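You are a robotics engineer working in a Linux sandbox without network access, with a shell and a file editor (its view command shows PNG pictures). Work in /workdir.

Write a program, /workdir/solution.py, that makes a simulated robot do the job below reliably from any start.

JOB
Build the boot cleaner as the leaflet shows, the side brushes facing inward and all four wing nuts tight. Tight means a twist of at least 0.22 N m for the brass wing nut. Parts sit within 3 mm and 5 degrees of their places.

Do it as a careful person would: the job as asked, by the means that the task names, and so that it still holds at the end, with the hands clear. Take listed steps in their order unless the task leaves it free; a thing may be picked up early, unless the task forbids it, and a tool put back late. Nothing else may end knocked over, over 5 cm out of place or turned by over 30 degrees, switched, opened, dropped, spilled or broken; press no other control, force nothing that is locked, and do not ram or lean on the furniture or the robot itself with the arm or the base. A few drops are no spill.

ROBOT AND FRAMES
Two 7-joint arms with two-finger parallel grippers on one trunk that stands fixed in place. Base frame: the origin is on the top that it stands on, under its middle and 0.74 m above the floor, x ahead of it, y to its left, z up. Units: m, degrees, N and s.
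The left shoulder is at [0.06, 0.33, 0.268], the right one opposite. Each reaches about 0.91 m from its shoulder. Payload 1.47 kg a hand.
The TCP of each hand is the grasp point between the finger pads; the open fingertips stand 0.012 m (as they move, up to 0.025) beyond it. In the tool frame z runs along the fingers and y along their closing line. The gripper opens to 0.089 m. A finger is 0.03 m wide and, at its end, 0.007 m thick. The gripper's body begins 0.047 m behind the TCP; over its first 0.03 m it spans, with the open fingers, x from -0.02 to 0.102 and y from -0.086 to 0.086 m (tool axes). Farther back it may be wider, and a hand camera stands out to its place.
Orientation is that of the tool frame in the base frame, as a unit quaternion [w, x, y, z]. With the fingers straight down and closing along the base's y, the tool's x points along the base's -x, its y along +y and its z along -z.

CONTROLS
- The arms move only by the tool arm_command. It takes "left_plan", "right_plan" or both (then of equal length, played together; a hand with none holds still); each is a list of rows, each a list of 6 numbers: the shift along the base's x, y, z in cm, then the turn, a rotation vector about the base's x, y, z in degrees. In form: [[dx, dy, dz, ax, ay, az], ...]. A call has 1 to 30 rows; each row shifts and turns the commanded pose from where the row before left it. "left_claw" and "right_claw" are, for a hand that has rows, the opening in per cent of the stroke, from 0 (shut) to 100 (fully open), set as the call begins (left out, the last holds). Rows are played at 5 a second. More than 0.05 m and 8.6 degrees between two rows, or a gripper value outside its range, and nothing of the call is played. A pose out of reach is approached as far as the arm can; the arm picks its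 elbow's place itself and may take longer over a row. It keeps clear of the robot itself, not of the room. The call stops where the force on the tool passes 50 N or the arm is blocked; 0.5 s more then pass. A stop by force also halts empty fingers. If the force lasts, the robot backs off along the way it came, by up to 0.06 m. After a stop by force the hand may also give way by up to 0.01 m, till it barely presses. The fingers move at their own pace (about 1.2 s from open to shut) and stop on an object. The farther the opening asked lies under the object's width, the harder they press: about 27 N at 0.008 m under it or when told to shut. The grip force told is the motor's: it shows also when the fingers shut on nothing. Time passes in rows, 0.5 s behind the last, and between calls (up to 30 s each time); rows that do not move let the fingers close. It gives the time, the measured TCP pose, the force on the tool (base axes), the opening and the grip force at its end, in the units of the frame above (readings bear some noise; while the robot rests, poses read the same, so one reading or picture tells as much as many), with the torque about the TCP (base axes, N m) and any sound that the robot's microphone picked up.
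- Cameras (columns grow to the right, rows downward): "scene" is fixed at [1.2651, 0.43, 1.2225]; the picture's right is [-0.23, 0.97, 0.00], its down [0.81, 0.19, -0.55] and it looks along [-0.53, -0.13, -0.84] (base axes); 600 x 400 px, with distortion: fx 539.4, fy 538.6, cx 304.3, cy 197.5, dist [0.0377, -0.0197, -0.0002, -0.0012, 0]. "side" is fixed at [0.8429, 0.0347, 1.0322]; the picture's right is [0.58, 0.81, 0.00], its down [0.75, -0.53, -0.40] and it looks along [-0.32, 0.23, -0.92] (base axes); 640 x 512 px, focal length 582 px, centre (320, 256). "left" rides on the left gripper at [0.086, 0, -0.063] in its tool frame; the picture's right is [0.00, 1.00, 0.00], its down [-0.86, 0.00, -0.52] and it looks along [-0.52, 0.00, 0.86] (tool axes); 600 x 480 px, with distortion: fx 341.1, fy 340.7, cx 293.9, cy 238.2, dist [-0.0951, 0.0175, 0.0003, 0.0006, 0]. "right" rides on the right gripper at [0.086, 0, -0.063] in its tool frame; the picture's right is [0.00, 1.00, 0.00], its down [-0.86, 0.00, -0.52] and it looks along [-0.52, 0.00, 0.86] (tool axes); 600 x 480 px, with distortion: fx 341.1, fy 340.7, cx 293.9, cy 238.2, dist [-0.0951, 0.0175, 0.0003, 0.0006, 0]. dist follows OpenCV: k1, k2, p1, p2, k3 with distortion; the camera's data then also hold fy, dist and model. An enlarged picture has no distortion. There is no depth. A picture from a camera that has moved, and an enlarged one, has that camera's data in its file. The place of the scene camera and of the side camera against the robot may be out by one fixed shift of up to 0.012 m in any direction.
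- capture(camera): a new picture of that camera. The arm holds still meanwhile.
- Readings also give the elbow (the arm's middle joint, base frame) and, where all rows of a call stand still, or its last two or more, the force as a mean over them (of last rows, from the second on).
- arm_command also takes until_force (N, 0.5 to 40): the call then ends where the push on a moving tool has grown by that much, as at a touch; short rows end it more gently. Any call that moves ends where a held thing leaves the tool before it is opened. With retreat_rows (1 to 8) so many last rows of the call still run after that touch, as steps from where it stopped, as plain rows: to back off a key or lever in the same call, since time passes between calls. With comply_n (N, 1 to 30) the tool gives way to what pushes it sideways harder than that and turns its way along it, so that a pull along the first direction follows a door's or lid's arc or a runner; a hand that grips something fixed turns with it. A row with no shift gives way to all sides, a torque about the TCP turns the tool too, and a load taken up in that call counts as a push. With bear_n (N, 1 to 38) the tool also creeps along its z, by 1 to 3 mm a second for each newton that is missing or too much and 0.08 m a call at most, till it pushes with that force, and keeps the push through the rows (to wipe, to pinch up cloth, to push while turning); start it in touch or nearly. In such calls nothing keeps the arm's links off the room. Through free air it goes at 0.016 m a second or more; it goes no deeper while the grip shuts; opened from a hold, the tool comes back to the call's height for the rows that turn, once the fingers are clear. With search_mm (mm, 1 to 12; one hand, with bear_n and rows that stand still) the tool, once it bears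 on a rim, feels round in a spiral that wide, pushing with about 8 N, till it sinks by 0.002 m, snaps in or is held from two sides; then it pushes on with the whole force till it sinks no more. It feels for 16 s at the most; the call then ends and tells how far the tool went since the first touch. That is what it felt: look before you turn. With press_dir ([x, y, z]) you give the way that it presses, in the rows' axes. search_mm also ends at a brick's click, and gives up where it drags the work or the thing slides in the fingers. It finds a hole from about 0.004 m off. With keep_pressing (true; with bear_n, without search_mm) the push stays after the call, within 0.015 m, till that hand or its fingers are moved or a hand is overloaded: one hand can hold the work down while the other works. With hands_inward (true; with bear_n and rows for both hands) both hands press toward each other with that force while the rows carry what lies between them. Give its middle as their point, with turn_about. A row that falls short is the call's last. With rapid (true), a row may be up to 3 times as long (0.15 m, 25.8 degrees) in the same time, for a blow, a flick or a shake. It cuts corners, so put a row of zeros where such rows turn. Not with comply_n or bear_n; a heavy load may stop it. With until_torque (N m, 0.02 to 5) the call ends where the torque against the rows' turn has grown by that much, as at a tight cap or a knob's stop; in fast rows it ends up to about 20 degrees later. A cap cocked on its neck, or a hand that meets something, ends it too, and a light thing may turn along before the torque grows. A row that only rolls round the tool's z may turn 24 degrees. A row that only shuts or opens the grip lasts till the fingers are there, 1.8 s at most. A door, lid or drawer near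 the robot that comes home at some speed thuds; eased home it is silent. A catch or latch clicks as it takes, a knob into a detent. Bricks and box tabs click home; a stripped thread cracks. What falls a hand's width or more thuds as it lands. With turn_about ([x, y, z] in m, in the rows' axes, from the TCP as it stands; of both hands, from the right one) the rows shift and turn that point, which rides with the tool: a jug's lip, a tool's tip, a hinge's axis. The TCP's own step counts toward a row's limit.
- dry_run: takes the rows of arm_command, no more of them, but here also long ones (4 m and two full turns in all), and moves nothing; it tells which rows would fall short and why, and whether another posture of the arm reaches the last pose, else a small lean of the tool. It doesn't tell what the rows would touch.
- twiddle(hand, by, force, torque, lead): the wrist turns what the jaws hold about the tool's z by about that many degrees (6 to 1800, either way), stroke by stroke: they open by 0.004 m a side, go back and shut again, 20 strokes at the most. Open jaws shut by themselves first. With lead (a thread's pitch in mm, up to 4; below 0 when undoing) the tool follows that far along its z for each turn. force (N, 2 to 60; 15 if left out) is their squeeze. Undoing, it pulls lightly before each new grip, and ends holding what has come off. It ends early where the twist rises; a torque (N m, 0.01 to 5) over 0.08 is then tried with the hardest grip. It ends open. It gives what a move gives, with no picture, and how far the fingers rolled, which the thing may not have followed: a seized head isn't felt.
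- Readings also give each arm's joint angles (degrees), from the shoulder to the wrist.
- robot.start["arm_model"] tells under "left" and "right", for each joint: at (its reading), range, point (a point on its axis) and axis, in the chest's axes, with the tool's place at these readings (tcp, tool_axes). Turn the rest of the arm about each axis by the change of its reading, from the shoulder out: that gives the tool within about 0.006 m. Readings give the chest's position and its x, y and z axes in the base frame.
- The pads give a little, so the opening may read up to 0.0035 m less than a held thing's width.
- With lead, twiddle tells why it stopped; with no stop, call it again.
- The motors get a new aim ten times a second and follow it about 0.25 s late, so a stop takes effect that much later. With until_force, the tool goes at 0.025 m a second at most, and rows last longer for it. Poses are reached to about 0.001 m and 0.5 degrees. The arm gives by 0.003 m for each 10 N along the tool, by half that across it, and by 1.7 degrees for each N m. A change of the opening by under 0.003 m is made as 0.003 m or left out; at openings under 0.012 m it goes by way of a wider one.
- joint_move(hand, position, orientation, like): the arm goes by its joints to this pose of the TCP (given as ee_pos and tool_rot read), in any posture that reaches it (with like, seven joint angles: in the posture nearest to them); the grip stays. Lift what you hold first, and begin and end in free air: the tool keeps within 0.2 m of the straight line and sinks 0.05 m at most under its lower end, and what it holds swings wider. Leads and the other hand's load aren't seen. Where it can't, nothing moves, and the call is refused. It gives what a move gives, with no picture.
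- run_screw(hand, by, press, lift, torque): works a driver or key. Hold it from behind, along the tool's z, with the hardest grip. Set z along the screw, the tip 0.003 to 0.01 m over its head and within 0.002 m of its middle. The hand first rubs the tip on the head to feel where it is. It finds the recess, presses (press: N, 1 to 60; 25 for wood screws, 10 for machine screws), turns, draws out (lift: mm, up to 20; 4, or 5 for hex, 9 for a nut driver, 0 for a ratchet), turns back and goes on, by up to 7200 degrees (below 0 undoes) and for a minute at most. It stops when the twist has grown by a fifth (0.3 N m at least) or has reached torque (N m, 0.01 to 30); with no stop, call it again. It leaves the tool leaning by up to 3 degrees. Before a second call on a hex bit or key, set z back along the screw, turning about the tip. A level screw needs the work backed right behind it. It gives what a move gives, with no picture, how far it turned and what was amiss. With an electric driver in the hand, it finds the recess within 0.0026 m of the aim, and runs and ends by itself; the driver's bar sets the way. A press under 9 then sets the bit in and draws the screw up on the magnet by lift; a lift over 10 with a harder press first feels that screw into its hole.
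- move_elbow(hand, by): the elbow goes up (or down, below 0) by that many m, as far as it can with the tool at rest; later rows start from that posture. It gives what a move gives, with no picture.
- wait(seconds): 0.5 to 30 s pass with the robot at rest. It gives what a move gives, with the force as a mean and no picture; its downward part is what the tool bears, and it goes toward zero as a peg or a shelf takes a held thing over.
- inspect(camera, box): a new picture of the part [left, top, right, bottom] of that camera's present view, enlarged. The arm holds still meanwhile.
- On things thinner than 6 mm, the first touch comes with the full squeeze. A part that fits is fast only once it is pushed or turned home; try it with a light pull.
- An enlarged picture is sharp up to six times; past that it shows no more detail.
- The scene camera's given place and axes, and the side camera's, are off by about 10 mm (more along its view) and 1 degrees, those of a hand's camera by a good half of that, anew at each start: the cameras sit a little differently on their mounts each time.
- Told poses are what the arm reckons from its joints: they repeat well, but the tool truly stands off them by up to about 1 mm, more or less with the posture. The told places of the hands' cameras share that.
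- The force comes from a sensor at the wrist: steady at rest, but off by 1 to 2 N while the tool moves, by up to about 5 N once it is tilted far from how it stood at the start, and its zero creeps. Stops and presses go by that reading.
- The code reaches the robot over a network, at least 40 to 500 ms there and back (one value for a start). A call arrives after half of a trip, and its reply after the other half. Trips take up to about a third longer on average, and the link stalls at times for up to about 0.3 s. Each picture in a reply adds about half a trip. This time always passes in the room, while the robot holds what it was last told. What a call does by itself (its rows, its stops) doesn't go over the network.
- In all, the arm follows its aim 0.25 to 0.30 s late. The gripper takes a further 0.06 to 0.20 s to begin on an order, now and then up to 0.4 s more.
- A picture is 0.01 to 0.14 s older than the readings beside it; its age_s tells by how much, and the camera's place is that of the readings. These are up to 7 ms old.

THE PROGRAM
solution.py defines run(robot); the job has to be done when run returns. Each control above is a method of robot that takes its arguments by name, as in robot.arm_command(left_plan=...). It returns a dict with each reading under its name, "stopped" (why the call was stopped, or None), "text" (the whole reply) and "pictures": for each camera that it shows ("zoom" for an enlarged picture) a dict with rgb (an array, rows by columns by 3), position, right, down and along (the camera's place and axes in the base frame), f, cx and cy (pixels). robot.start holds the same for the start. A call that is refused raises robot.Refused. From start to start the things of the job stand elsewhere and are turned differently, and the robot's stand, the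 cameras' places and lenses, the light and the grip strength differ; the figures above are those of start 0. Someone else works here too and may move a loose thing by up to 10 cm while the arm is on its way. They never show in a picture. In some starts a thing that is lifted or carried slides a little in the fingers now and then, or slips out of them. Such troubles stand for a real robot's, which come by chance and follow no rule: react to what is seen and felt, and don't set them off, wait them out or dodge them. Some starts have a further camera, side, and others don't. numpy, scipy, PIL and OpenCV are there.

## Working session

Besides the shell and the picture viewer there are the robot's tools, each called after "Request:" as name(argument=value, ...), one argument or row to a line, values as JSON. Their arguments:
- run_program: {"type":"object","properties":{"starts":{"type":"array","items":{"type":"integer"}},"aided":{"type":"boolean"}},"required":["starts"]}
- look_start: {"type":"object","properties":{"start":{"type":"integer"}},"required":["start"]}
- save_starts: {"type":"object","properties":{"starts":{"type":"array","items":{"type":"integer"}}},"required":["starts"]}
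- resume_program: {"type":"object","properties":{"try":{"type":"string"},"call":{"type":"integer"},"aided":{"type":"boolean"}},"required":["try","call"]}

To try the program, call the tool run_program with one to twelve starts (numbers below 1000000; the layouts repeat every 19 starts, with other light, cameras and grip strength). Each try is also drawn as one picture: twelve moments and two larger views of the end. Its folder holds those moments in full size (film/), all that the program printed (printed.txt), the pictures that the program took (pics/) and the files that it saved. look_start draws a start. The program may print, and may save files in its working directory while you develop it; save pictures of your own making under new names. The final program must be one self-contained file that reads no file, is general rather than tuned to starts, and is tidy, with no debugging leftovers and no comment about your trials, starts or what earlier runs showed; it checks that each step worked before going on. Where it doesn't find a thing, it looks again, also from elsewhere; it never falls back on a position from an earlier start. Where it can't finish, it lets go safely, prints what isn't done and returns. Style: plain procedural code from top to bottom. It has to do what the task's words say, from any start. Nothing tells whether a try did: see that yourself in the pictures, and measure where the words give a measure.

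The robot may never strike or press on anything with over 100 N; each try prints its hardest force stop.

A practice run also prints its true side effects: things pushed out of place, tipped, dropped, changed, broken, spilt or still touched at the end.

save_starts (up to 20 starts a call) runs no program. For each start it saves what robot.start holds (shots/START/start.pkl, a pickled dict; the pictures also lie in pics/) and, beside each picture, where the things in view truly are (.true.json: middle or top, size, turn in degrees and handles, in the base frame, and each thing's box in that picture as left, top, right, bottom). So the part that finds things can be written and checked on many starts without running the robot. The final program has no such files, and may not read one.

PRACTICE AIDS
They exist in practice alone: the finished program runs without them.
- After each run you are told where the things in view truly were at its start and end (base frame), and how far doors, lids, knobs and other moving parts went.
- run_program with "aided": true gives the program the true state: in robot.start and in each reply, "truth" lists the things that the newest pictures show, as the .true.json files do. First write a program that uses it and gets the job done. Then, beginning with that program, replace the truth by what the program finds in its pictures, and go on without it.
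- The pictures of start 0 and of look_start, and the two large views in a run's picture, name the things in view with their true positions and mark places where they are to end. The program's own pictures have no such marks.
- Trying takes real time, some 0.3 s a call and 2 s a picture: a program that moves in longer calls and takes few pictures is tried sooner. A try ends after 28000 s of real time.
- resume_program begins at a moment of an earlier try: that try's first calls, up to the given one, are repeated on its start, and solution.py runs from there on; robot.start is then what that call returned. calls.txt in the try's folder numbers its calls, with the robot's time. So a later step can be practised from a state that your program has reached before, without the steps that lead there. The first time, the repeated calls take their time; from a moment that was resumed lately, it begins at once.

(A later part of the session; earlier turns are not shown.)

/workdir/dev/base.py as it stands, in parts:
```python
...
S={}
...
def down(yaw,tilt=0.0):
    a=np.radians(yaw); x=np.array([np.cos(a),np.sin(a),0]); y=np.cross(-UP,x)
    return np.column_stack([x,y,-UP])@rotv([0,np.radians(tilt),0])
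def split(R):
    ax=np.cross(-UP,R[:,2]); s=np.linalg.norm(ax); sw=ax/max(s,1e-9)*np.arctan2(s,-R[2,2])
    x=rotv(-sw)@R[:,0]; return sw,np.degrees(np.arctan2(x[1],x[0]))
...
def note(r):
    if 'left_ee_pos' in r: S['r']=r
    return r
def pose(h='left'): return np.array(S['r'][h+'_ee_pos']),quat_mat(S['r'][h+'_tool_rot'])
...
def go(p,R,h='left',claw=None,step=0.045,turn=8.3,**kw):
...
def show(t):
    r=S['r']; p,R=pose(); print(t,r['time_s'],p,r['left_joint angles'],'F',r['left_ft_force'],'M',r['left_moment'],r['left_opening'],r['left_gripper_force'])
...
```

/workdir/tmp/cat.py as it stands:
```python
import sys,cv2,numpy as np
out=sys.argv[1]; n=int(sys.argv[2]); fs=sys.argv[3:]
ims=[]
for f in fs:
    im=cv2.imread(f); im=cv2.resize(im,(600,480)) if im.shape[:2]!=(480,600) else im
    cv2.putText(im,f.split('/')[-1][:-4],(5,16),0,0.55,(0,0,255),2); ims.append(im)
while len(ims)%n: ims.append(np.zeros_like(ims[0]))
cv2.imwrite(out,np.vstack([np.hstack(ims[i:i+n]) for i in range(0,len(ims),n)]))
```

View /workdir/tmp/a.png

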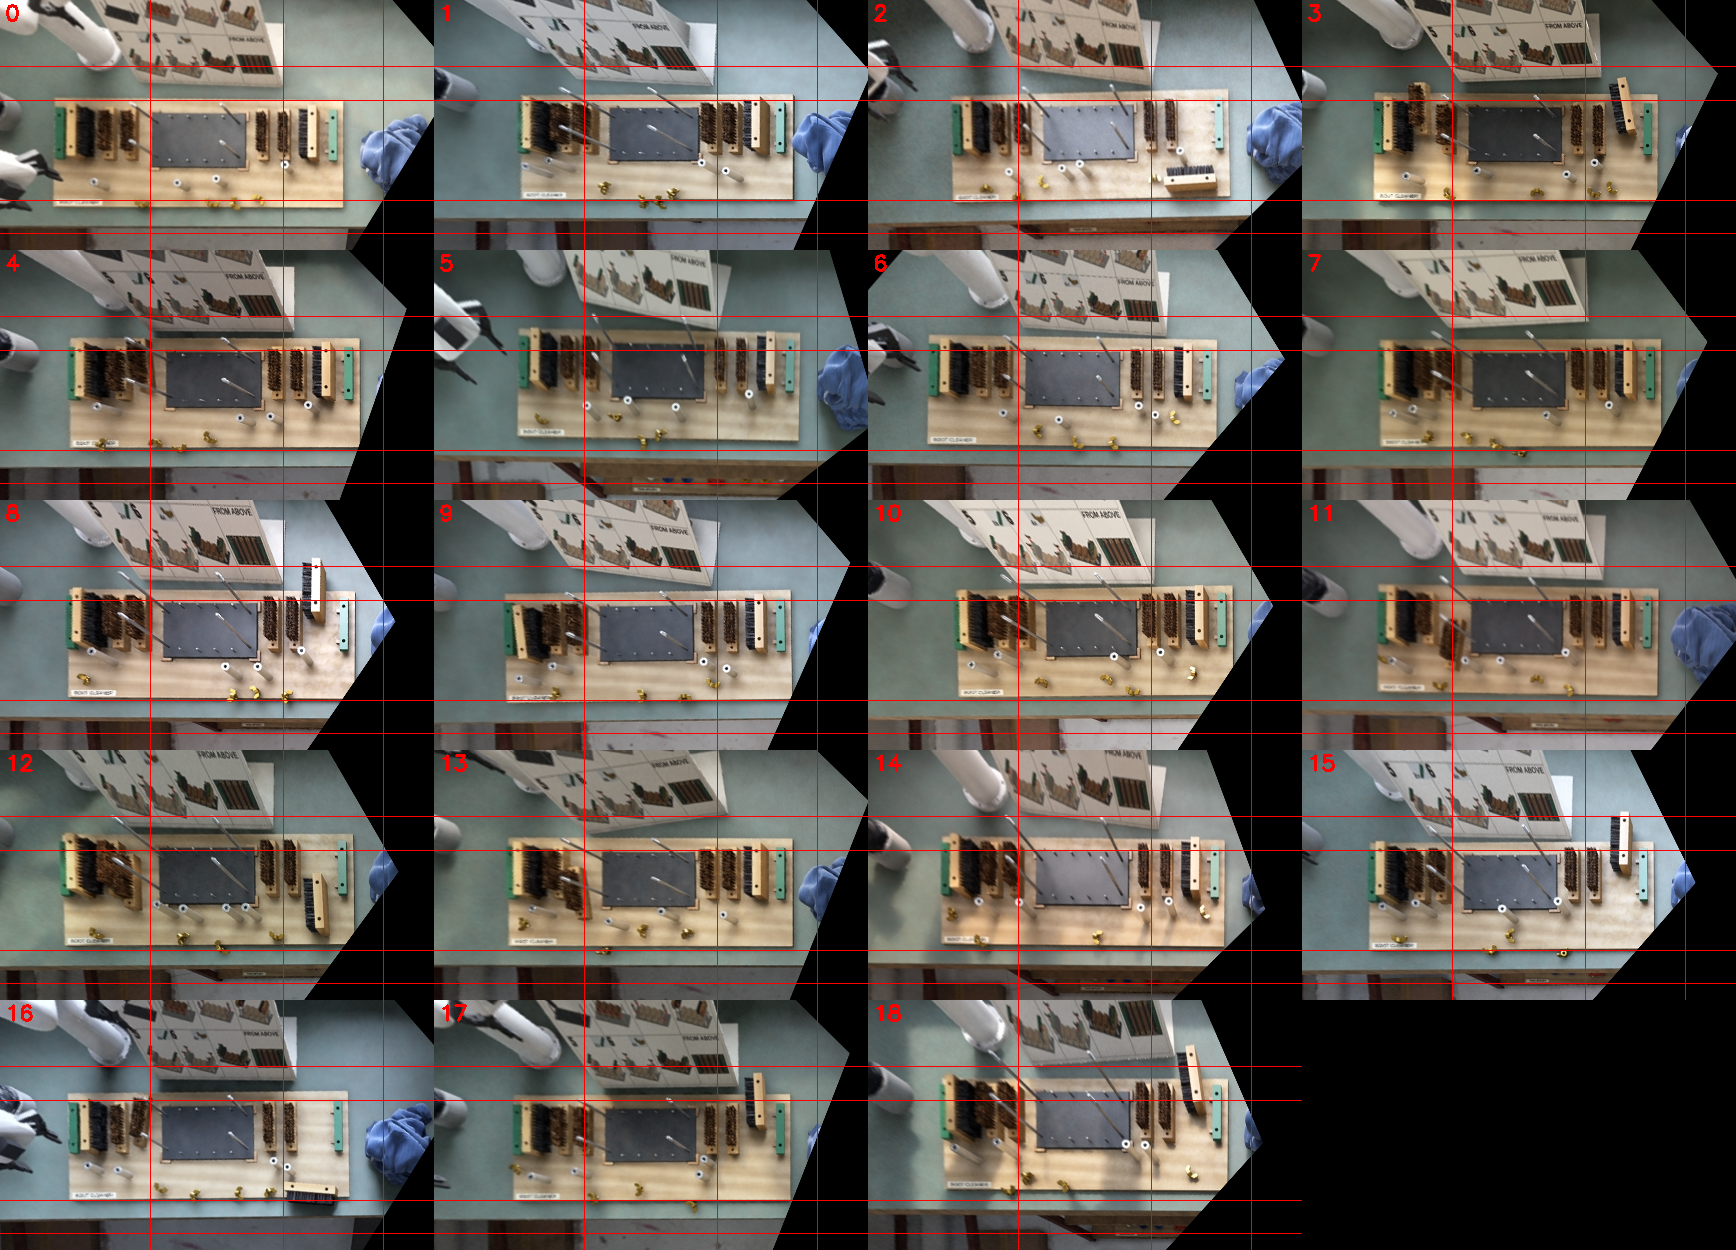

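```bash
cd /workdir; cat >> dev/base.py <<'E'
def B(u,v,z): 
    a=np.radians(45.1); return np.array([0.5313+u*np.cos(a)-v*np.sin(a),0.3472+u*np.sin(a)+v*np.cos(a),z])
def tip(w): return 0.012+np.sqrt(0.055**2-(0.035465-(0.0888-w)/2)**2)-0.042039
def pct(w): return float(np.clip(w/0.0888*100,0,100))
def grip(w):
    return note(S['robot'].arm_command(left_plan=[[0]*6],left_claw=pct(w)))
def elbow():
    t=S['r']['time_s']
    try: r=note(S['robot'].move_elbow(hand='left',by=0.2)); print('  elbow',round(r['time_s']-t,1),r['stopped'],r['left_joint angles'],(pose()[0]-S['left'][0]).round(4), [l for l in r['text'].split('\n') if ':' not in l])
    except S['robot'].Refused as e: print('  elbow refused',e)
def extra(r): 
    for l in r['text'].split('\n'):
        if not l.startswith(('left_','right_','time_s','chest','left joints','right joints')): print('   >',l[:300])
def snap(): return S['robot'].capture(camera='left')['pictures']['left']
E
cat dev/base.py > solution.py; cat >> solution.py <<'E'
def pick(P,R,w,wo,zsafe=0.17):
    p0,R0=S['left']; go([p0[0],p0[1],max(p0[2],zsafe)],R0)
    p=np.array(P)-R[:,2]*tip(w)
    go([p[0],p[1],zsafe],R,claw=pct(wo)); elbow(); go(p+[0,0,0.05],R); snap()
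    r=go(p,R,until_force=6); show('at'); extra(r); r=grip(0); show('grip'); extra(r)
    r=go([p[0],p[1],zsafe+0.02],R); show('lifted'); extra(r); snap()
def put(P,R,w,wo,h,zsafe=0.19):
    p=np.array(P)-R[:,2]*tip(w)
    go([p[0],p[1],zsafe],R); elbow(); go(p+[0,0,h+0.005],R); note(S['robot'].wait(seconds=.5)); show('above'); print('  err',(pose()[0]-S['left'][0]).round(4)); snap()
    r=go(p-[0,0,0.004],R,until_force=8); show('down'); extra(r); print('  rest',(pose()[0]-p).round(4))
    grip(wo); show('open'); p=S['left'][0]; r=go([p[0],p[1],zsafe],R); extra(r)
def run(robot):
    S['robot']=robot; note(robot.start)
    go([0.35,-0.25,0.33],down(180),h='right')
    go([0.48,0.36,0.30],down(150)); go([0.53,0.35,0.25],down(-45),claw=0); elbow()
    go(B(0,0,0.06),down(-45)); r=go(B(0,0,0.03),down(-45),until_force=3); show('plate'); extra(r); print('tip z',pose()[0][2]-tip(0))
    go(B(0,0,0.2),down(-45)); go(B(0,-.14,0.2),down(-45)); go(B(0.1,-.14,0.2),down(-45)); go(B(0.1,-.14,0.05),down(-45)); r=go(B(0.1,-.14,0.025),down(-45),until_force=3); show('board'); print('tip z',pose()[0][2]-tip(0))
    go(B(0.1,-.14,0.1),down(-45))
    zp=0.017
    print('SOLE'); pick([0.3853,0.2227,0.014],down(-45),0.03,0.046); put(B(-.075,0,zp+0.005),down(-44.9),0.03,0.038,0.012)
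    print('SOLE2'); pick([0.3415,0.179,0.014],down(-45),0.03,0.046); put(B(-.025,0,zp+0.005),down(-44.9),0.03,0.036,0.012)
    print('SLEEVE'); pick([0.58,0.215,0.044],down(-45,20),0.022,0.04); put(B(-.118,-.05,zp+0.035),down(-45,20),0.022,0.03,0.11,0.21)
    print('SLEEVE2'); pick([0.609,0.26,0.044],down(-45,20),0.022,0.04); put(B(-.118,.05,zp+0.035),down(-45,20),0.022,0.03,0.11,0.21)
    print('SIDE'); pick([0.291,0.128,0.024],down(-45),0.052,0.068); put(B(-.118+.014,0,zp+0.05+0.015),down(-44.9),0.052,0.066,0.06)
    print('RAIL'); pick([0.243,0.08,0.0165],down(-45),0.024,0.04); put(B(-.118,0,zp+0.09+0.0005),down(-44.9),0.024,0.034,0.02)
    go(B(-.1,0,0.25),down(-45)); snap(); robot.capture(camera='side')
E
```

```text
(no output)
```

Request:
run_program(
  starts=[2],
  aided=true,
)

```text
start 2: the program ran to its end; ended at 163 s after 117 calls; force stops 0; side effects: bs sleeve1 on the floor; picture: runs/006_start2/film.png
truly, at the start (base frame, m): sole brush middle [0.385, 0.223, 0.03], turned 45.0 degrees; sole brush middle [0.342, 0.179, 0.03], turned 45.0 degrees; sole brush middle [0.654, 0.491, 0.03], turned 45.0 degrees; sole brush middle [0.698, 0.535, 0.03], turned 45.0 degrees; side brush middle [0.291, 0.128, 0.029], turned 45.0 degrees; top rail middle [0.243, 0.08, 0.021], turned 45.0 degrees; side brush middle [0.853, 0.458, 0.029], turned 137.0 degrees; top rail middle [0.797, 0.634, 0.021], turned 45.0 degrees; spacer sleeve middle [0.476, 0.101, 0.034], turned -11.0 degrees; spacer sleeve middle [0.609, 0.26, 0.034], turned -88.0 degrees; spacer sleeve middle [0.58, 0.215, 0.034], turned 40.0 degrees; spacer sleeve middle [0.792, 0.486, 0.034], turned -124.0 degrees; brass wing nut middle [0.425, 0.013, 0.017], turned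 40.0 degrees; brass wing nut middle [0.512, 0.063, 0.017], turned 43.0 degrees; brass wing nut middle [0.535, 0.144, 0.017], turned 165.0 degrees; brass wing nut middle [0.77, 0.385, 0.017], turned 51.0 degrees
truly, at the end (base frame, m): sole brush middle [0.477, 0.293, 0.038], turned 45.0 degrees; sole brush middle [0.513, 0.329, 0.038], turned 45.0 degrees; sole brush middle [0.654, 0.491, 0.03], turned 45.0 degrees; sole brush middle [0.698, 0.535, 0.03], turned 45.0 degrees; side brush middle [0.457, 0.273, 0.085], turned 45.0 degrees; top rail middle [0.447, 0.263, 0.11], turned 45.0 degrees; side brush middle [0.853, 0.458, 0.029], turned 137.0 degrees; top rail middle [0.797, 0.634, 0.021], turned 45.0 degrees; spacer sleeve middle [0.476, 0.101, 0.034], turned -11.0 degrees; spacer sleeve middle [0.671, -0.079, -0.729], turned 141.0 degrees; spacer sleeve middle [0.482, 0.227, 0.042], turned 46.0 degrees; spacer sleeve middle [0.792, 0.486, 0.034], turned -124.0 degrees; brass wing nut middle [0.425, 0.013, 0.017], turned 40.0 degrees; brass wing nut middle [0.512, 0.063, 0.017], turned 43.0 degrees; brass wing nut middle [0.535, 0.144, 0.017], turned 165.0 degrees; brass wing nut middle [0.77, 0.385, 0.017], turned 51.0 degrees
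rip 125.7 [0.2909 0.1277 0.0459] [28.4, -8.6, 13.9, 162.1, 4.7, 26.1, -7.1] F [0.6, -0.3, 0.3] M [0.05, 0.07, 0.0] 0.0521 27.8
lifted 127.2 [0.2906 0.1273 0.1898] [29.5, -31.0, 11.0, 151.5, 6.6, 59.0, -9.4] F [0.4, -0.4, -1.0] M [0.06, 0.06, -0.01] 0.0521 27.0
  elbow 1.1 None [16.4, -10.5, -7.9, 134.7, -1.7, 55.6, -35.4] [ 0.0001 -0.001   0.0001] []
above 133.2 [0.4571 0.2724 0.1693] [16.3, -8.9, -7.9, 136.8, -1.5, 51.9, -35.6] F [0.4, -0.3, -0.8] M [0.05, 0.05, 0.0] 0.0521 27.0
  err [-0.0008 -0.0011  0.0001]
stopped stopped in row 1 (left hand): the force on the tool changed by as much as was asked; the commanded pose now lies on the row's line, as far along as the tool got
down 135.3 [0.4573 0.2725 0.1488] [16.3, -6.8, -8.0, 138.4, -1.3, 48.3, -35.8] F [0.1, 0.0, -0.6] M [0.04, 0.03, 0.0] 0.0521 27.0
   > stopped in row 1 (left hand): the force on the tool changed by as much as was asked; the commanded pose now lies on the row's line, as far along as the tool got
  rest [-0.0006 -0.001   0.0446]
open 137.5 [0.4581 0.2726 0.1498] [16.3, -6.8, -8.0, 138.2, -1.3, 48.5, -35.8] F [0.7, -0.2, 0.6] M [0.02, 0.09, 0.0] 0.0663 0.1
RAIL
  elbow 1.1 None [34.2, -29.4, 18.8, 152.9, 11.1, 55.5, -0.6] [0.001  0.0003 0.0003] []
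at 147.0 [0.2435 0.0807 0.0419] [31.2, -7.5, 24.0, 161.6, 7.2, 25.3, 3.5] F [0.4, -0.2, 0.6] M [0.03, 0.06, 0.0] 0.0403 0.2
grip 148.5 [0.2435 0.0807 0.0419] [31.2, -7.5, 24.0, 161.6, 7.2, 25.3, 3.5] F [0.6, -0.3, 0.5] M [0.04, 0.09, 0.0] 0.0239 28.2
lifted 150.0 [0.2435 0.081  0.1907] [33.7, -31.4, 18.5, 150.7, 11.1, 59.7, -1.0] F [0.3, -0.4, -0.4] M [0.06, 0.05, 0.0] 0.0239 27.2
  elbow 1.0 None [16.3, -12.1, -6.3, 136.1, -1.6, 55.8, -34.0] [-0.0002 -0.0003  0.0008] []
above 157.1 [0.4493 0.2642 0.1581] [16.2, -9.0, -6.5, 138.9, -1.3, 49.9, -34.4] F [0.3, -0.2, -0.2] M [0.04, 0.05, 0.0] 0.0239 27.9
  err [0.0013 0.0006 0.0007]
stopped stopped in row 1 (left hand): the force on the tool changed by as much as was asked; the commanded pose now lies on the row's line, as far along as the tool got
down 158.7 [0.4484 0.2641 0.1523] [16.2, -8.5, -6.4, 139.5, -1.3, 48.9, -34.4] F [0.2, -0.4, -0.3] M [0.06, 0.06, 0.01] 0.0239 28.4
   > stopped in row 1 (left hand): the force on the tool changed by as much as was asked; the commanded pose now lies on the row's line, as far along as the tool got
  rest [0.0004 0.0005 0.0199]
open 160.0 [0.4489 0.2641 0.1528] [16.1, -8.5, -6.4, 139.4, -1.2, 49.0, -34.4] F [0.4, 0.1, 0.5] M [-0.01, 0.06, 0.0] 0.0344 0.1
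```

```bash
cd /workdir; cat runs/006_start2/printed.txt | cut -c1-220;  ls runs/006*/pics | grep png | tr '\n' ' '
```

```text
  elbow 1.0 None [-29.8, -0.8, 27.2, 114.1, 0.3, 66.5, -47.5] [0.0002 0.0009 0.    ] []
stopped stopped in row 1 (left hand): the force on the tool changed by as much as was asked; the commanded pose now lies on the row's line, as far along as the tool got
plate 14.4 [0.5319 0.3474 0.0418] [-30.3, 20.7, 28.0, 127.6, -16.9, 35.2, -34.7] F [-0.8, 0.2, 1.4] M [-0.02, 0.0, -0.01] 0.0 22.5
   > stopped in row 1 (left hand): the force on the tool changed by as much as was asked; the commanded pose now lies on the row's line, as far along as the tool got
tip z 0.017569618439123524
stopped stopped in row 1 (left hand): the force on the tool changed by as much as was asked; the commanded pose now lies on the row's line, as far along as the tool got
board 22.4 [0.7011 0.3195 0.0335] [-18.0, 49.9, 26.1, 81.1, -24.3, 54.6, -31.1] F [0.5, 0.1, 1.1] M [0.01, -0.01, 0.01] 0.0 22.8
tip z 0.00926961843912353
SOLE
  elbow 1.2 None [-11.0, -23.2, 28.2, 147.2, 13.2, 54.4, -37.6] [-0.0005 -0.0001 -0.0002] []
at 32.4 [0.3849 0.2221 0.038 ] [-14.4, -0.5, 32.9, 155.0, 0.7, 25.6, -27.1] F [0.2, 0.1, 0.2] M [-0.02, 0.02, 0.01] 0.0456 0.0
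grip 33.9 [0.3846 0.2223 0.0383] [-14.4, -0.6, 32.9, 155.1, 0.8, 25.7, -27.2] F [0.5, 0.1, 0.4] M [-0.01, 0.06, 0.01] 0.0301 27.8
lifted 35.5 [0.3841 0.2226 0.1894] [-9.7, -24.9, 26.3, 145.2, 12.7, 58.3, -37.4] F [0.0, 0.1, -0.5] M [-0.01, 0.0, 0.0] 0.0301 27.7
  elbow 1.0 None [-17.1, -7.3, 21.4, 131.0, 3.1, 56.0, -42.6] [-0.0005  0.0001 -0.0005] []
above 40.8 [0.4775 0.2941 0.0635] [-16.2, 7.7, 20.8, 139.0, -5.0, 34.1, -36.4] F [0.3, 0.0, -0.3] M [0.0, 0.05, 0.0] 0.0301 27.6
  err [-0.0009  0.     -0.0001]
stopped stopped in row 1 (left hand): the force on the tool changed by as much as was asked; the commanded pose now lies on the row's line, as far along as the tool got
down 42.9 [0.4782 0.294  0.0461] [-15.6, 10.7, 20.0, 139.1, -7.2, 31.3, -34.7] F [0.2, 0.0, 1.3] M [0.11, 0.1, 0.01] 0.0301 28.3
   > stopped in row 1 (left hand): the force on the tool changed by as much as was asked; the commanded pose now lies on the row's line, as far along as the tool got
  rest [-0.0002 -0.0001 -0.0005]
open 44.0 [0.4782 0.294  0.046 ] [-15.6, 10.7, 20.0, 139.1, -7.2, 31.3, -34.8] F [0.2, 0.0, 0.6] M [0.0, 0.02, 0.0] 0.0381 0.1
SOLE2
  elbow 1.1 None [6.0, -27.7, 21.7, 151.5, 12.0, 55.1, -26.5] [-0.0007 -0.0002 -0.0003] []
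at 53.4 [0.3408 0.1781 0.0387] [2.8, -4.9, 26.8, 159.7, 5.1, 24.8, -20.2] F [0.0, 0.0, 0.4] M [0.0, 0.01, 0.0] 0.0459 0.0
grip 54.8 [0.3408 0.178  0.0388] [2.8, -4.9, 26.7, 159.7, 5.2, 24.8, -20.3] F [0.2, -0.1, 0.4] M [-0.02, 0.01, 0.01] 0.0301 27.9
lifted 56.3 [0.3404 0.179  0.1894] [6.6, -29.4, 20.3, 149.3, 11.4, 59.0, -26.4] F [0.1, 0.1, -0.6] M [-0.01, 0.01, 0.0] 0.0301 28.2
  elbow 1.1 None [-6.3, -0.9, 6.5, 124.6, 0.2, 56.1, -44.8] [-0.0013 -0.0009 -0.0005] []
above 63.6 [0.5128 0.3288 0.0636] [-5.9, 12.3, 6.0, 132.0, -2.1, 35.6, -43.2] F [0.1, 0.0, -0.4] M [0.01, 0.01, 0.0] 0.0301 28.4
  err [-0.0009 -0.0007 -0.    ]
stopped stopped in row 1 (left hand): the force on the tool changed by as much as was asked; the commanded pose now lies on the row's line, as far along as the tool got
down 65.8 [0.5136 0.329  0.0465] [-5.7, 14.8, 5.8, 132.2, -2.6, 32.9, -42.8] F [0.3, -0.1, 1.0] M [-0.03, 0.04, -0.02] 0.0301 27.3
   > stopped in row 1 (left hand): the force on the tool changed by as much as was asked; the commanded pose now lies on the row's line, as far along as the tool got
  rest [-0.0001 -0.0005 -0.0001]
open 67.1 [0.5135 0.329  0.0464] [-5.7, 14.8, 5.8, 132.2, -2.6, 32.9, -42.8] F [0.4, 0.0, 0.4] M [0.0, 0.06, 0.0] 0.036 0.1
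SLEEVE
  elbow 1.0 None [-1.9, 5.1, 11.0, 126.6, 19.4, 33.8, -51.1] [-0.0004  0.0006  0.    ] []
at 76.0 [0.5743 0.2217 0.0671] [-2.4, 17.9, 13.2, 129.7, 24.6, 18.0, -58.0] F [0.4, -0.1, 0.5] M [0.03, 0.07, -0.01] 0.04 0.0
grip 77.5 [0.5743 0.2216 0.0674] [-2.4, 17.9, 13.2, 129.7, 24.6, 18.1, -58.1] F [0.3, 0.0, 0.6] M [0.01, 0.07, -0.01] 0.022 27.7
lifted 79.6 [0.5736 0.2207 0.1889] [-1.9, 3.3, 10.8, 125.3, 18.7, 36.7, -50.0] F [0.1, 0.0, 0.0] M [0.02, 0.03, -0.01] 0.022 28.4
  elbow 1.0 None [-1.4, -16.9, 9.9, 142.7, 23.1, 40.1, -52.7] [-0.0001 -0.0004 -0.0016] []
above 84.5 [0.4769 0.2342 0.1892] [-0.9, -15.1, 9.9, 144.4, 24.2, 36.6, -54.0] F [0.4, 0.0, -0.2] M [0.02, 0.06, -0.01] 0.022 27.5
  err [-0.0005 -0.0001 -0.0012]
stopped stopped in row 3 (left hand): the force on the tool changed by as much as was asked; the commanded pose now lies on the row's line, as far along as the tool got
down 90.4 [0.4777 0.2341 0.0769] [3.3, 1.8, 10.1, 148.8, 40.2, 15.7, -69.6] F [1.1, -0.5, 1.0] M [0.01, 0.08, -0.01] 0.022 28.0
   > stopped in row 3 (left hand): the force on the tool changed by as much as was asked; the commanded pose now lies on the row's line, as far along as the tool got
  rest [ 0.0003 -0.0002  0.0015]
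open 91.8 [0.4768 0.234  0.077 ] [3.3, 1.6, 10.1, 149.0, 40.4, 15.7, -69.7] F [0.4, -0.2, 0.4] M [0.05, 0.07, -0.01] 0.0304 0.0
SLEEVE2
  elbow 1.1 None [-2.3, 9.3, 5.7, 120.8, 20.7, 36.8, -56.9] [-0.0009  0.0006 -0.0002] []
at 101.7 [0.6027 0.2664 0.0684] [-3.5, 20.9, 8.5, 123.9, 26.6, 22.4, -64.4] F [0.5, -0.1, 0.2] M [0.03, 0.09, -0.02] 0.0397 0.1
grip 103.2 [0.6027 0.2664 0.0683] [-3.5, 20.9, 8.6, 123.9, 26.6, 22.4, -64.4] F [0.5, -0.1, 0.3] M [0.02, 0.1, -0.02] 0.0217 28.3
stopped stopped in row 3 (left hand): the held thing left the tool; the commanded pose is now the measured one
lifted 104.6 [0.6029 0.2671 0.1914] [-2.7, 7.6, 5.7, 119.1, 19.5, 40.2, -55.5] F [0.3, 0.1, 0.2] M [0.0, 0.04, -0.02] 0.0 19.3
   > stopped in row 3 (left hand): the held thing left the tool; the commanded pose is now the measured one
  elbow 1.0 None [-5.1, -33.4, 1.8, 154.7, 21.7, 47.1, -61.6] [-0.0005  0.0002 -0.0001] []
above 109.7 [0.4062 0.305  0.1899] [-4.3, -31.5, 1.5, 156.9, 22.9, 43.2, -62.9] F [0.6, -0.1, 0.3] M [0.02, 0.1, -0.02] 0.0 22.9
  err [-0.0004  0.0001 -0.0005]
stopped stopped in row 2 (left hand): the force on the tool changed by as much as was asked; the commanded pose now lies on the row's line, as far along as the tool got
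down 112.7 [0.4059 0.3055 0.1522] [-2.2, -26.7, 0.5, 160.2, 25.8, 35.3, -66.2] F [0.2, 0.0, 0.7] M [0.05, 0.07, -0.01] 0.0 22.8
   > stopped in row 2 (left hand): the force on the tool changed by as much as was asked; the commanded pose now lies on the row's line, as far along as the tool got
  rest [-0.0007  0.0006  0.0768]
open 114.2 [0.406  0.3054 0.1521] [-2.2, -26.7, 0.6, 160.2, 25.8, 35.2, -66.2] F [0.5, -0.1, 0.5] M [0.04, 0.08, -0.01] 0.0301 0.1
SIDE
  elbow 1.4 None [30.0, -29.1, 10.8, 153.7, 6.5, 55.0, -9.2] [ 0.0002  0.     -0.0003] []
at 123.6 [0.2912 0.1274 0.0462] [28.4, -8.6, 13.9, 162.0, 4.7, 26.2, -7.1] F [0.6, -0.4, 0.4] M [0.06, 0.08, 0.0] 0.0679 0.1
grip 125.7 [0.2909 0.1277 0.0459] [28.4, -8.6, 13.9, 162.1, 4.7, 26.1, -7.1] F [0.6, -0.3, 0.3] M [0.05, 0.07, 0.0] 0.0521 27.8
lifted 127.2 [0.2906 0.1273 0.1898] [29.5, -31.0, 11.0, 151.5, 6.6, 59.0, -9.4] F [0.4, -0.4, -1.0] M [0.06, 0.06, -0.01] 0.0521 27.0
  elbow 1.1 None [16.4, -10.5, -7.9, 134.7, -1.7, 55.6, -35.4] [ 0.0001 -0.001   0.0001] []
above 133.2 [0.4571 0.2724 0.1693] [16.3, -8.9, -7.9, 136.8, -1.5, 51.9, -35.6] F [0.4, -0.3, -0.8] M [0.05, 0.05, 0.0] 0.0521 27.0
  err [-0.0008 -0.0011  0.0001]
stopped stopped in row 1 (left hand): the force on the tool changed by as much as was asked; the commanded pose now lies on the row's line, as far along as the tool got
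down 135.3 [0.4573 0.2725 0.1488] [16.3, -6.8, -8.0, 138.4, -1.3, 48.3, -35.8] F [0.1, 0.0, -0.6] M [0.04, 0.03, 0.0] 0.0521 27.0
   > stopped in row 1 (left hand): the force on the tool changed by as much as was asked; the commanded pose now lies on the row's line, as far along as the tool got
  rest [-0.0006 -0.001   0.0446]
open 137.5 [0.4581 0.2726 0.1498] [16.3, -6.8, -8.0, 138.2, -1.3, 48.5, -35.8] F [0.7, -0.2, 0.6] M [0.02, 0.09, 0.0] 0.0663 0.1
RAIL
  elbow 1.1 None [34.2, -29.4, 18.8, 152.9, 11.1, 55.5, -0.6] [0.001  0.0003 0.0003] []
at 147.0 [0.2435 0.0807 0.0419] [31.2, -7.5, 24.0, 161.6, 7.2, 25.3, 3.5] F [0.4, -0.2, 0.6] M [0.03, 0.06, 0.0] 0.0403 0.2
grip 148.5 [0.2435 0.0807 0.0419] [31.2, -7.5, 24.0, 161.6, 7.2, 25.3, 3.5] F [0.6, -0.3, 0.5] M [0.04, 0.09, 0.0] 0.0239 28.2
lifted 150.0 [0.2435 0.081  0.1907] [33.7, -31.4, 18.5, 150.7, 11.1, 59.7, -1.0] F [0.3, -0.4, -0.4] M [0.06, 0.05, 0.0] 0.0239 27.2
  elbow 1.0 None [16.3, -12.1, -6.3, 136.1, -1.6, 55.8, -34.0] [-0.0002 -0.0003  0.0008] []
above 157.1 [0.4493 0.2642 0.1581] [16.2, -9.0, -6.5, 138.9, -1.3, 49.9, -34.4] F [0.3, -0.2, -0.2] M [0.04, 0.05, 0.0] 0.0239 27.9
  err [0.0013 0.0006 0.0007]
stopped stopped in row 1 (left hand): the force on the tool changed by as much as was asked; the commanded pose now lies on the row's line, as far along as the tool got
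down 158.7 [0.4484 0.2641 0.1523] [16.2, -8.5, -6.4, 139.5, -1.3, 48.9, -34.4] F [0.2, -0.4, -0.3] M [0.06, 0.06, 0.01] 0.0239 28.4
   > stopped in row 1 (left hand): the force on the tool changed by as much as was asked; the commanded pose now lies on the row's line, as far along as the tool got
  rest [0.0004 0.0005 0.0199]
open 160.0 [0.4489 0.2641 0.1528] [16.1, -8.5, -6.4, 139.4, -1.2, 49.0, -34.4] F [0.4, 0.1, 0.5] M [-0.01, 0.06, 0.0] 0.0344 0.1
000_left.png 000_right.png 000_scene.png 000_side.png 021_left.png 026_left.png 032_left.png 041_left.png 047_left.png 053_left.png 062_left.png 067_left.png 073_left.png 083_left.png 088_left.png 094_left.png 104_left.png 109_left.png 114_left.png 124_left.png 128_left.png 134_left.png 140_left.png 141_side.png 
```

```bash
cd /workdir; P=runs/006_start2/pics; python3 tmp/cat.py tmp/a.png 4 $P/021_left.png $P/026_left.png $P/032_left.png $P/062_left.png $P/067_left.png $P/073_left.png $P/083_left.png $P/088_left.png $P/109_left.png $P/114_left.png $P/134_left.png $P/140_left.png; sed -n 62,80p runs/006_start2/calls.txt; ls runs/006_start2/film
```

```text
62 91.8 s arm_command
63 93.1 s arm_command
64 94.0 s arm_command
65 95.7 s arm_command
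66 96.8 s move_elbow
67 97.9 s arm_command
68 98.0 s capture
69 101.7 s arm_command
70 103.2 s arm_command
71 104.6 s arm_command
72 104.8 s capture
73 106.6 s arm_command
74 107.6 s move_elbow
75 108.6 s arm_command
76 109.7 s wait
77 109.9 s capture
78 112.7 s arm_command
79 114.2 s arm_command
80 115.5 s arm_command
00_0s.png
01_16s.png
02_34s.png
03_46s.png
04_56s.png
05_69s.png
06_90s.png
07_102s.png
08_114s.png
09_127s.png
10_150s.png
11_163s.png
```

View /workdir/tmp/a.png

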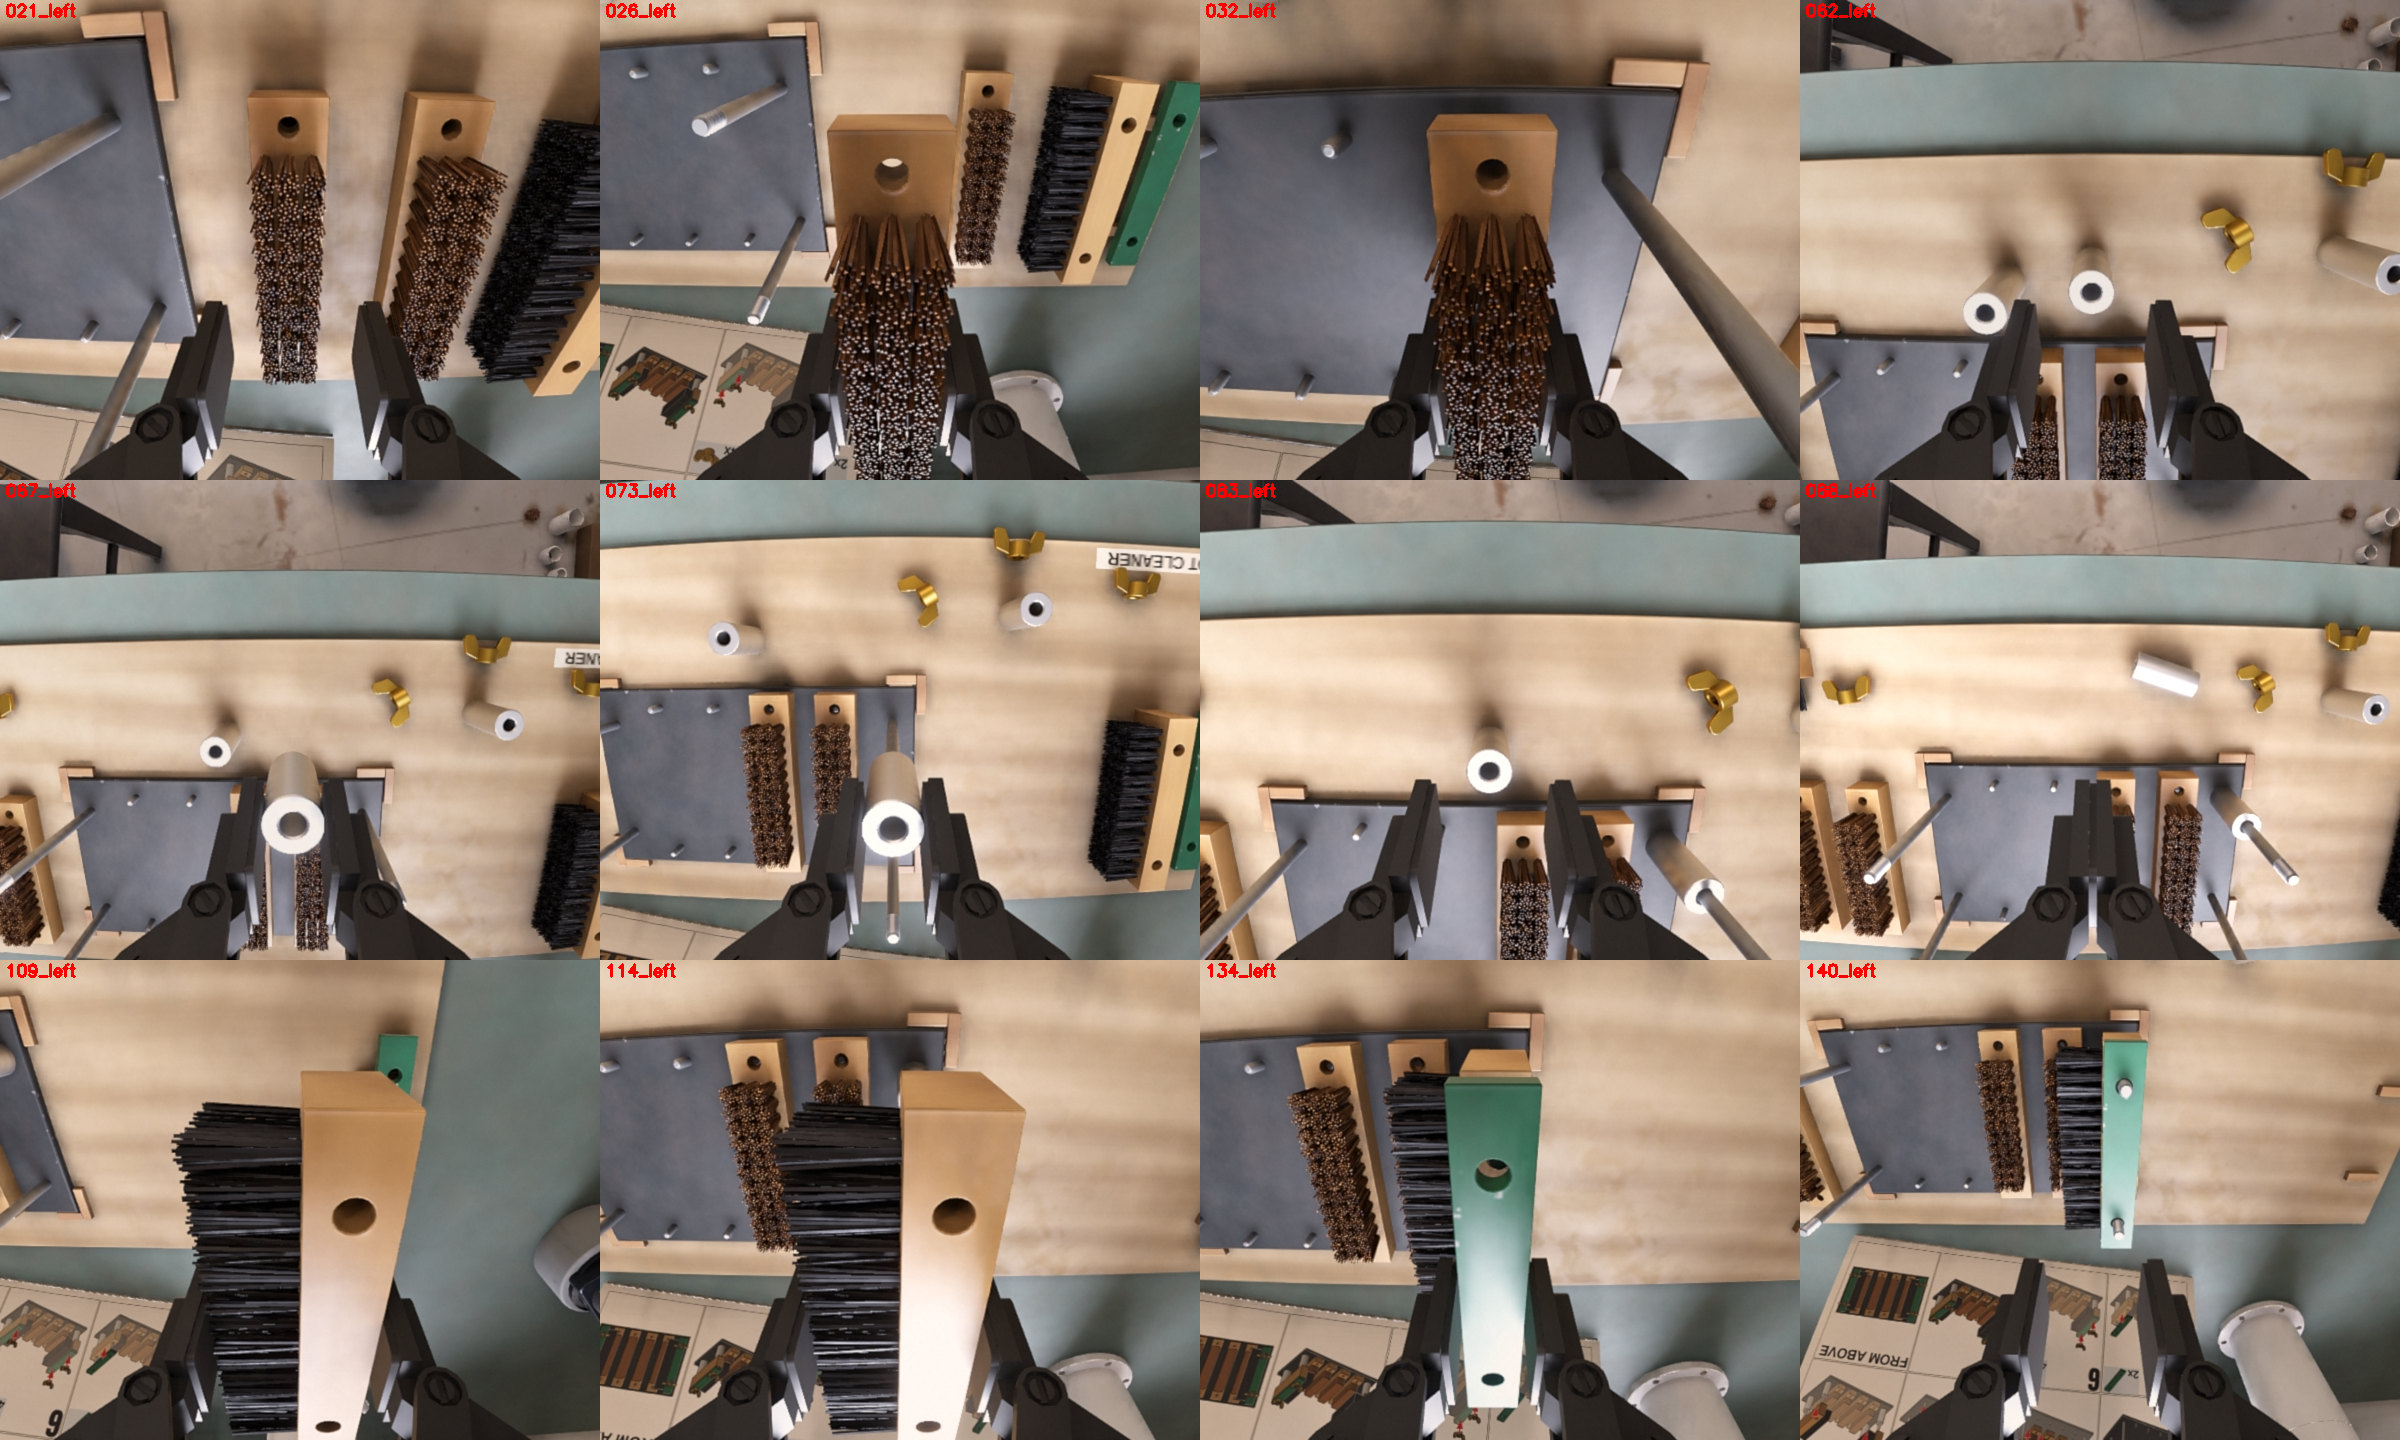

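```bash
cd /workdir; cat dev/base.py > solution.py; cat >> solution.py <<'E'
def run(robot):
    S['robot']=robot; note(robot.start); S['left']=pose(); show('start'); print(robot.start.keys())
    p,R=pose()
    r=go(p+[0,0,0.12],R,step=0.008); show('up'); extra(r); snap()
    robot.wait(seconds=3); snap()
E
```

```text
(no output)
```

Request:
resume_program(
  try="006_start2",
  call=70,
  aided=true,
)

```text
start 2: the program ran to its end; ended at 109 s after 4 calls; force stops 0; side effects: bs sleeve1 on the floor; picture: runs/007_start2/film.png
truly, at the start (base frame, m): sole brush middle [0.385, 0.223, 0.03], turned 45.0 degrees; sole brush middle [0.342, 0.179, 0.03], turned 45.0 degrees; sole brush middle [0.654, 0.491, 0.03], turned 45.0 degrees; sole brush middle [0.698, 0.535, 0.03], turned 45.0 degrees; side brush middle [0.291, 0.128, 0.029], turned 45.0 degrees; top rail middle [0.243, 0.08, 0.021], turned 45.0 degrees; side brush middle [0.853, 0.458, 0.029], turned 137.0 degrees; top rail middle [0.797, 0.634, 0.021], turned 45.0 degrees; spacer sleeve middle [0.476, 0.101, 0.034], turned -11.0 degrees; spacer sleeve middle [0.609, 0.26, 0.034], turned -88.0 degrees; spacer sleeve middle [0.58, 0.215, 0.034], turned 40.0 degrees; spacer sleeve middle [0.792, 0.486, 0.034], turned -124.0 degrees; brass wing nut middle [0.425, 0.013, 0.017], turned 40.0 degrees; brass wing nut middle [0.512, 0.063, 0.017], turned 43.0 degrees; brass wing nut middle [0.535, 0.144, 0.017], turned 165.0 degrees; brass wing nut middle [0.77, 0.385, 0.017], turned 51.0 degrees
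truly, at the end (base frame, m): sole brush middle [0.478, 0.293, 0.038], turned 45.0 degrees; sole brush middle [0.513, 0.328, 0.038], turned 45.0 degrees; sole brush middle [0.654, 0.491, 0.03], turned 45.0 degrees; sole brush middle [0.698, 0.535, 0.03], turned 45.0 degrees; side brush middle [0.291, 0.128, 0.029], turned 45.0 degrees; top rail middle [0.243, 0.08, 0.021], turned 45.0 degrees; side brush middle [0.853, 0.458, 0.029], turned 137.0 degrees; top rail middle [0.797, 0.634, 0.021], turned 45.0 degrees; spacer sleeve middle [0.476, 0.101, 0.034], turned -11.0 degrees; spacer sleeve middle [0.622, 0.033, -0.729], turned 108.0 degrees; spacer sleeve middle [0.482, 0.228, 0.042], turned 46.0 degrees; spacer sleeve middle [0.792, 0.486, 0.034], turned -124.0 degrees; brass wing nut middle [0.425, 0.013, 0.017], turned 40.0 degrees; brass wing nut middle [0.512, 0.063, 0.017], turned 43.0 degrees; brass wing nut middle [0.535, 0.144, 0.017], turned 165.0 degrees; brass wing nut middle [0.77, 0.385, 0.017], turned 51.0 degrees
start 103.2 [0.6026 0.2665 0.0684] [-3.5, 20.9, 8.6, 123.9, 26.6, 22.4, -64.4] F [0.5, -0.1, 0.3] M [0.02, 0.1, -0.02] 0.0217 27.9
dict_keys(['stopped', 'text', 'time_s', 'left_ee_pos', 'left_tool_rot', 'left_ft_force', 'left_mean force', 'left_moment', 'left_opening', 'left_gripper_force', 'left_joint angles', 'left_elbow', 'right_ee_pos', 'right_tool_rot', 'right_ft_force', 'right_mean force', 'right_moment', 'right_opening', 'right_gripper_force', 'right_joint angles', 'right_elbow', "left joints allow a turn about the tool's z of", 'chest position', 'chest axes', 'truth', 'pictures', 'arm_model'])
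stopped stopped in row 7 (left hand): the held thing left the tool; the commanded pose is now the measured one
up 105.0 [0.6021 0.2662 0.1168] [-2.9, 14.7, 7.1, 123.3, 23.5, 29.0, -60.5] F [0.4, -0.2, 0.0] M [0.03, 0.06, -0.02] 0.0 22.8
   > stopped in row 7 (left hand): the held thing left the tool; the commanded pose is now the measured one
```

```bash
cd /workdir; cat dev/base.py > solution.py; cat >> solution.py <<'E'
def run(robot):
    S['robot']=robot; note(robot.start); S['left']=pose(); show('start')
    R=down(-45,0); p=np.array([0.609,0.2597,0.017])-R[:,2]*tip(0.022)
    go(p+[0,0,0.07],R); go(p,R,until_force=6); grip(0.014); show('grip'); snap()
    for k in range(4):
        r=go(p+[0,0,0.03*(k+1)],R,step=0.008); show('up'); extra(r); snap()
        if r['stopped']: break
    robot.wait(seconds=3); snap()
E
```

```text
(no output)
```

Request:
resume_program(
  try="006_start2",
  call=67,
  aided=true,
)

```text
start 2: the program ran to its end; ended at 117 s after 14 calls; force stops 0; side effects: bs sleeve1 is still touched; picture: runs/008_start2/film.png
truly, at the start (base frame, m): sole brush middle [0.385, 0.223, 0.03], turned 45.0 degrees; sole brush middle [0.342, 0.179, 0.03], turned 45.0 degrees; sole brush middle [0.654, 0.491, 0.03], turned 45.0 degrees; sole brush middle [0.698, 0.535, 0.03], turned 45.0 degrees; side brush middle [0.291, 0.128, 0.029], turned 45.0 degrees; top rail middle [0.243, 0.08, 0.021], turned 45.0 degrees; side brush middle [0.853, 0.458, 0.029], turned 137.0 degrees; top rail middle [0.797, 0.634, 0.021], turned 45.0 degrees; spacer sleeve middle [0.476, 0.101, 0.034], turned -11.0 degrees; spacer sleeve middle [0.609, 0.26, 0.034], turned -88.0 degrees; spacer sleeve middle [0.58, 0.215, 0.034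], turned 40.0 degrees; spacer sleeve middle [0.792, 0.486, 0.034], turned -124.0 degrees; brass wing nut middle [0.425, 0.013, 0.017], turned 40.0 degrees; brass wing nut middle [0.512, 0.063, 0.017], turned 43.0 degrees; brass wing nut middle [0.535, 0.144, 0.017], turned 165.0 degrees; brass wing nut middle [0.77, 0.385, 0.017], turned 51.0 degrees
truly, at the end (base frame, m): sole brush middle [0.478, 0.293, 0.038], turned 45.0 degrees; sole brush middle [0.513, 0.328, 0.038], turned 45.0 degrees; sole brush middle [0.654, 0.491, 0.03], turned 45.0 degrees; sole brush middle [0.698, 0.535, 0.03], turned 45.0 degrees; side brush middle [0.291, 0.128, 0.029], turned 45.0 degrees; top rail middle [0.243, 0.08, 0.021], turned 45.0 degrees; side brush middle [0.853, 0.458, 0.029], turned 137.0 degrees; top rail middle [0.797, 0.634, 0.021], turned 45.0 degrees; spacer sleeve middle [0.476, 0.101, 0.034], turned -11.0 degrees; spacer sleeve middle [0.608, 0.259, 0.125], turned -83.0 degrees; spacer sleeve middle [0.482, 0.228, 0.042], turned 46.0 degrees; spacer sleeve middle [0.792, 0.486, 0.034], turned -124.0 degrees; brass wing nut middle [0.425, 0.013, 0.017], turned 40.0 degrees; brass wing nut middle [0.512, 0.063, 0.017], turned 43.0 degrees; brass wing nut middle [0.535, 0.144, 0.017], turned 165.0 degrees; brass wing nut middle [0.77, 0.385, 0.017], turned 51.0 degrees
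start 97.9 [0.6026 0.2657 0.1178] [-2.6, 14.7, 6.8, 123.1, 23.5, 29.3, -60.4] F [0.5, -0.2, 0.4] M [0.04, 0.07, -0.01] 0.0397 0.0
grip 105.6 [0.6084 0.2608 0.0418] [7.5, 30.2, -0.3, 108.5, 0.0, 41.4, -37.6] F [0.4, 0.0, 0.3] M [0.01, 0.07, 0.01] 0.0217 27.1
up 107.4 [0.6079 0.2606 0.0721] [7.4, 26.9, -0.2, 108.0, -0.1, 45.3, -37.5] F [0.5, 0.0, -0.2] M [0.0, 0.08, 0.0] 0.0217 18.8
up 109.2 [0.6082 0.2607 0.102 ] [7.4, 24.0, -0.1, 106.8, -0.1, 49.3, -37.5] F [0.1, 0.0, -0.2] M [0.02, 0.02, 0.0] 0.0217 27.6
up 111.0 [0.608  0.2606 0.1327] [7.3, 21.4, 0.0, 105.3, -0.1, 53.4, -37.5] F [0.3, -0.4, -0.1] M [0.07, 0.02, -0.01] 0.0217 27.8
up 113.0 [0.6079 0.2605 0.1622] [7.2, 19.2, 0.0, 103.2, -0.2, 57.6, -37.5] F [0.4, -0.1, -0.1] M [0.03, 0.06, 0.0] 0.0217 27.5
```

```bash
cd /workdir; ls runs/007*/pics runs/008*/pics | grep png; python3 tmp/cat.py tmp/a.png 4 $(ls runs/007*/pics/*left.png | tail -2) $(ls runs/008*/pics/*left.png | tail -6)
```

```text
089_left.png
092_left.png
088_left.png
090_left.png
093_left.png
095_left.png
097_left.png
100_left.png
```

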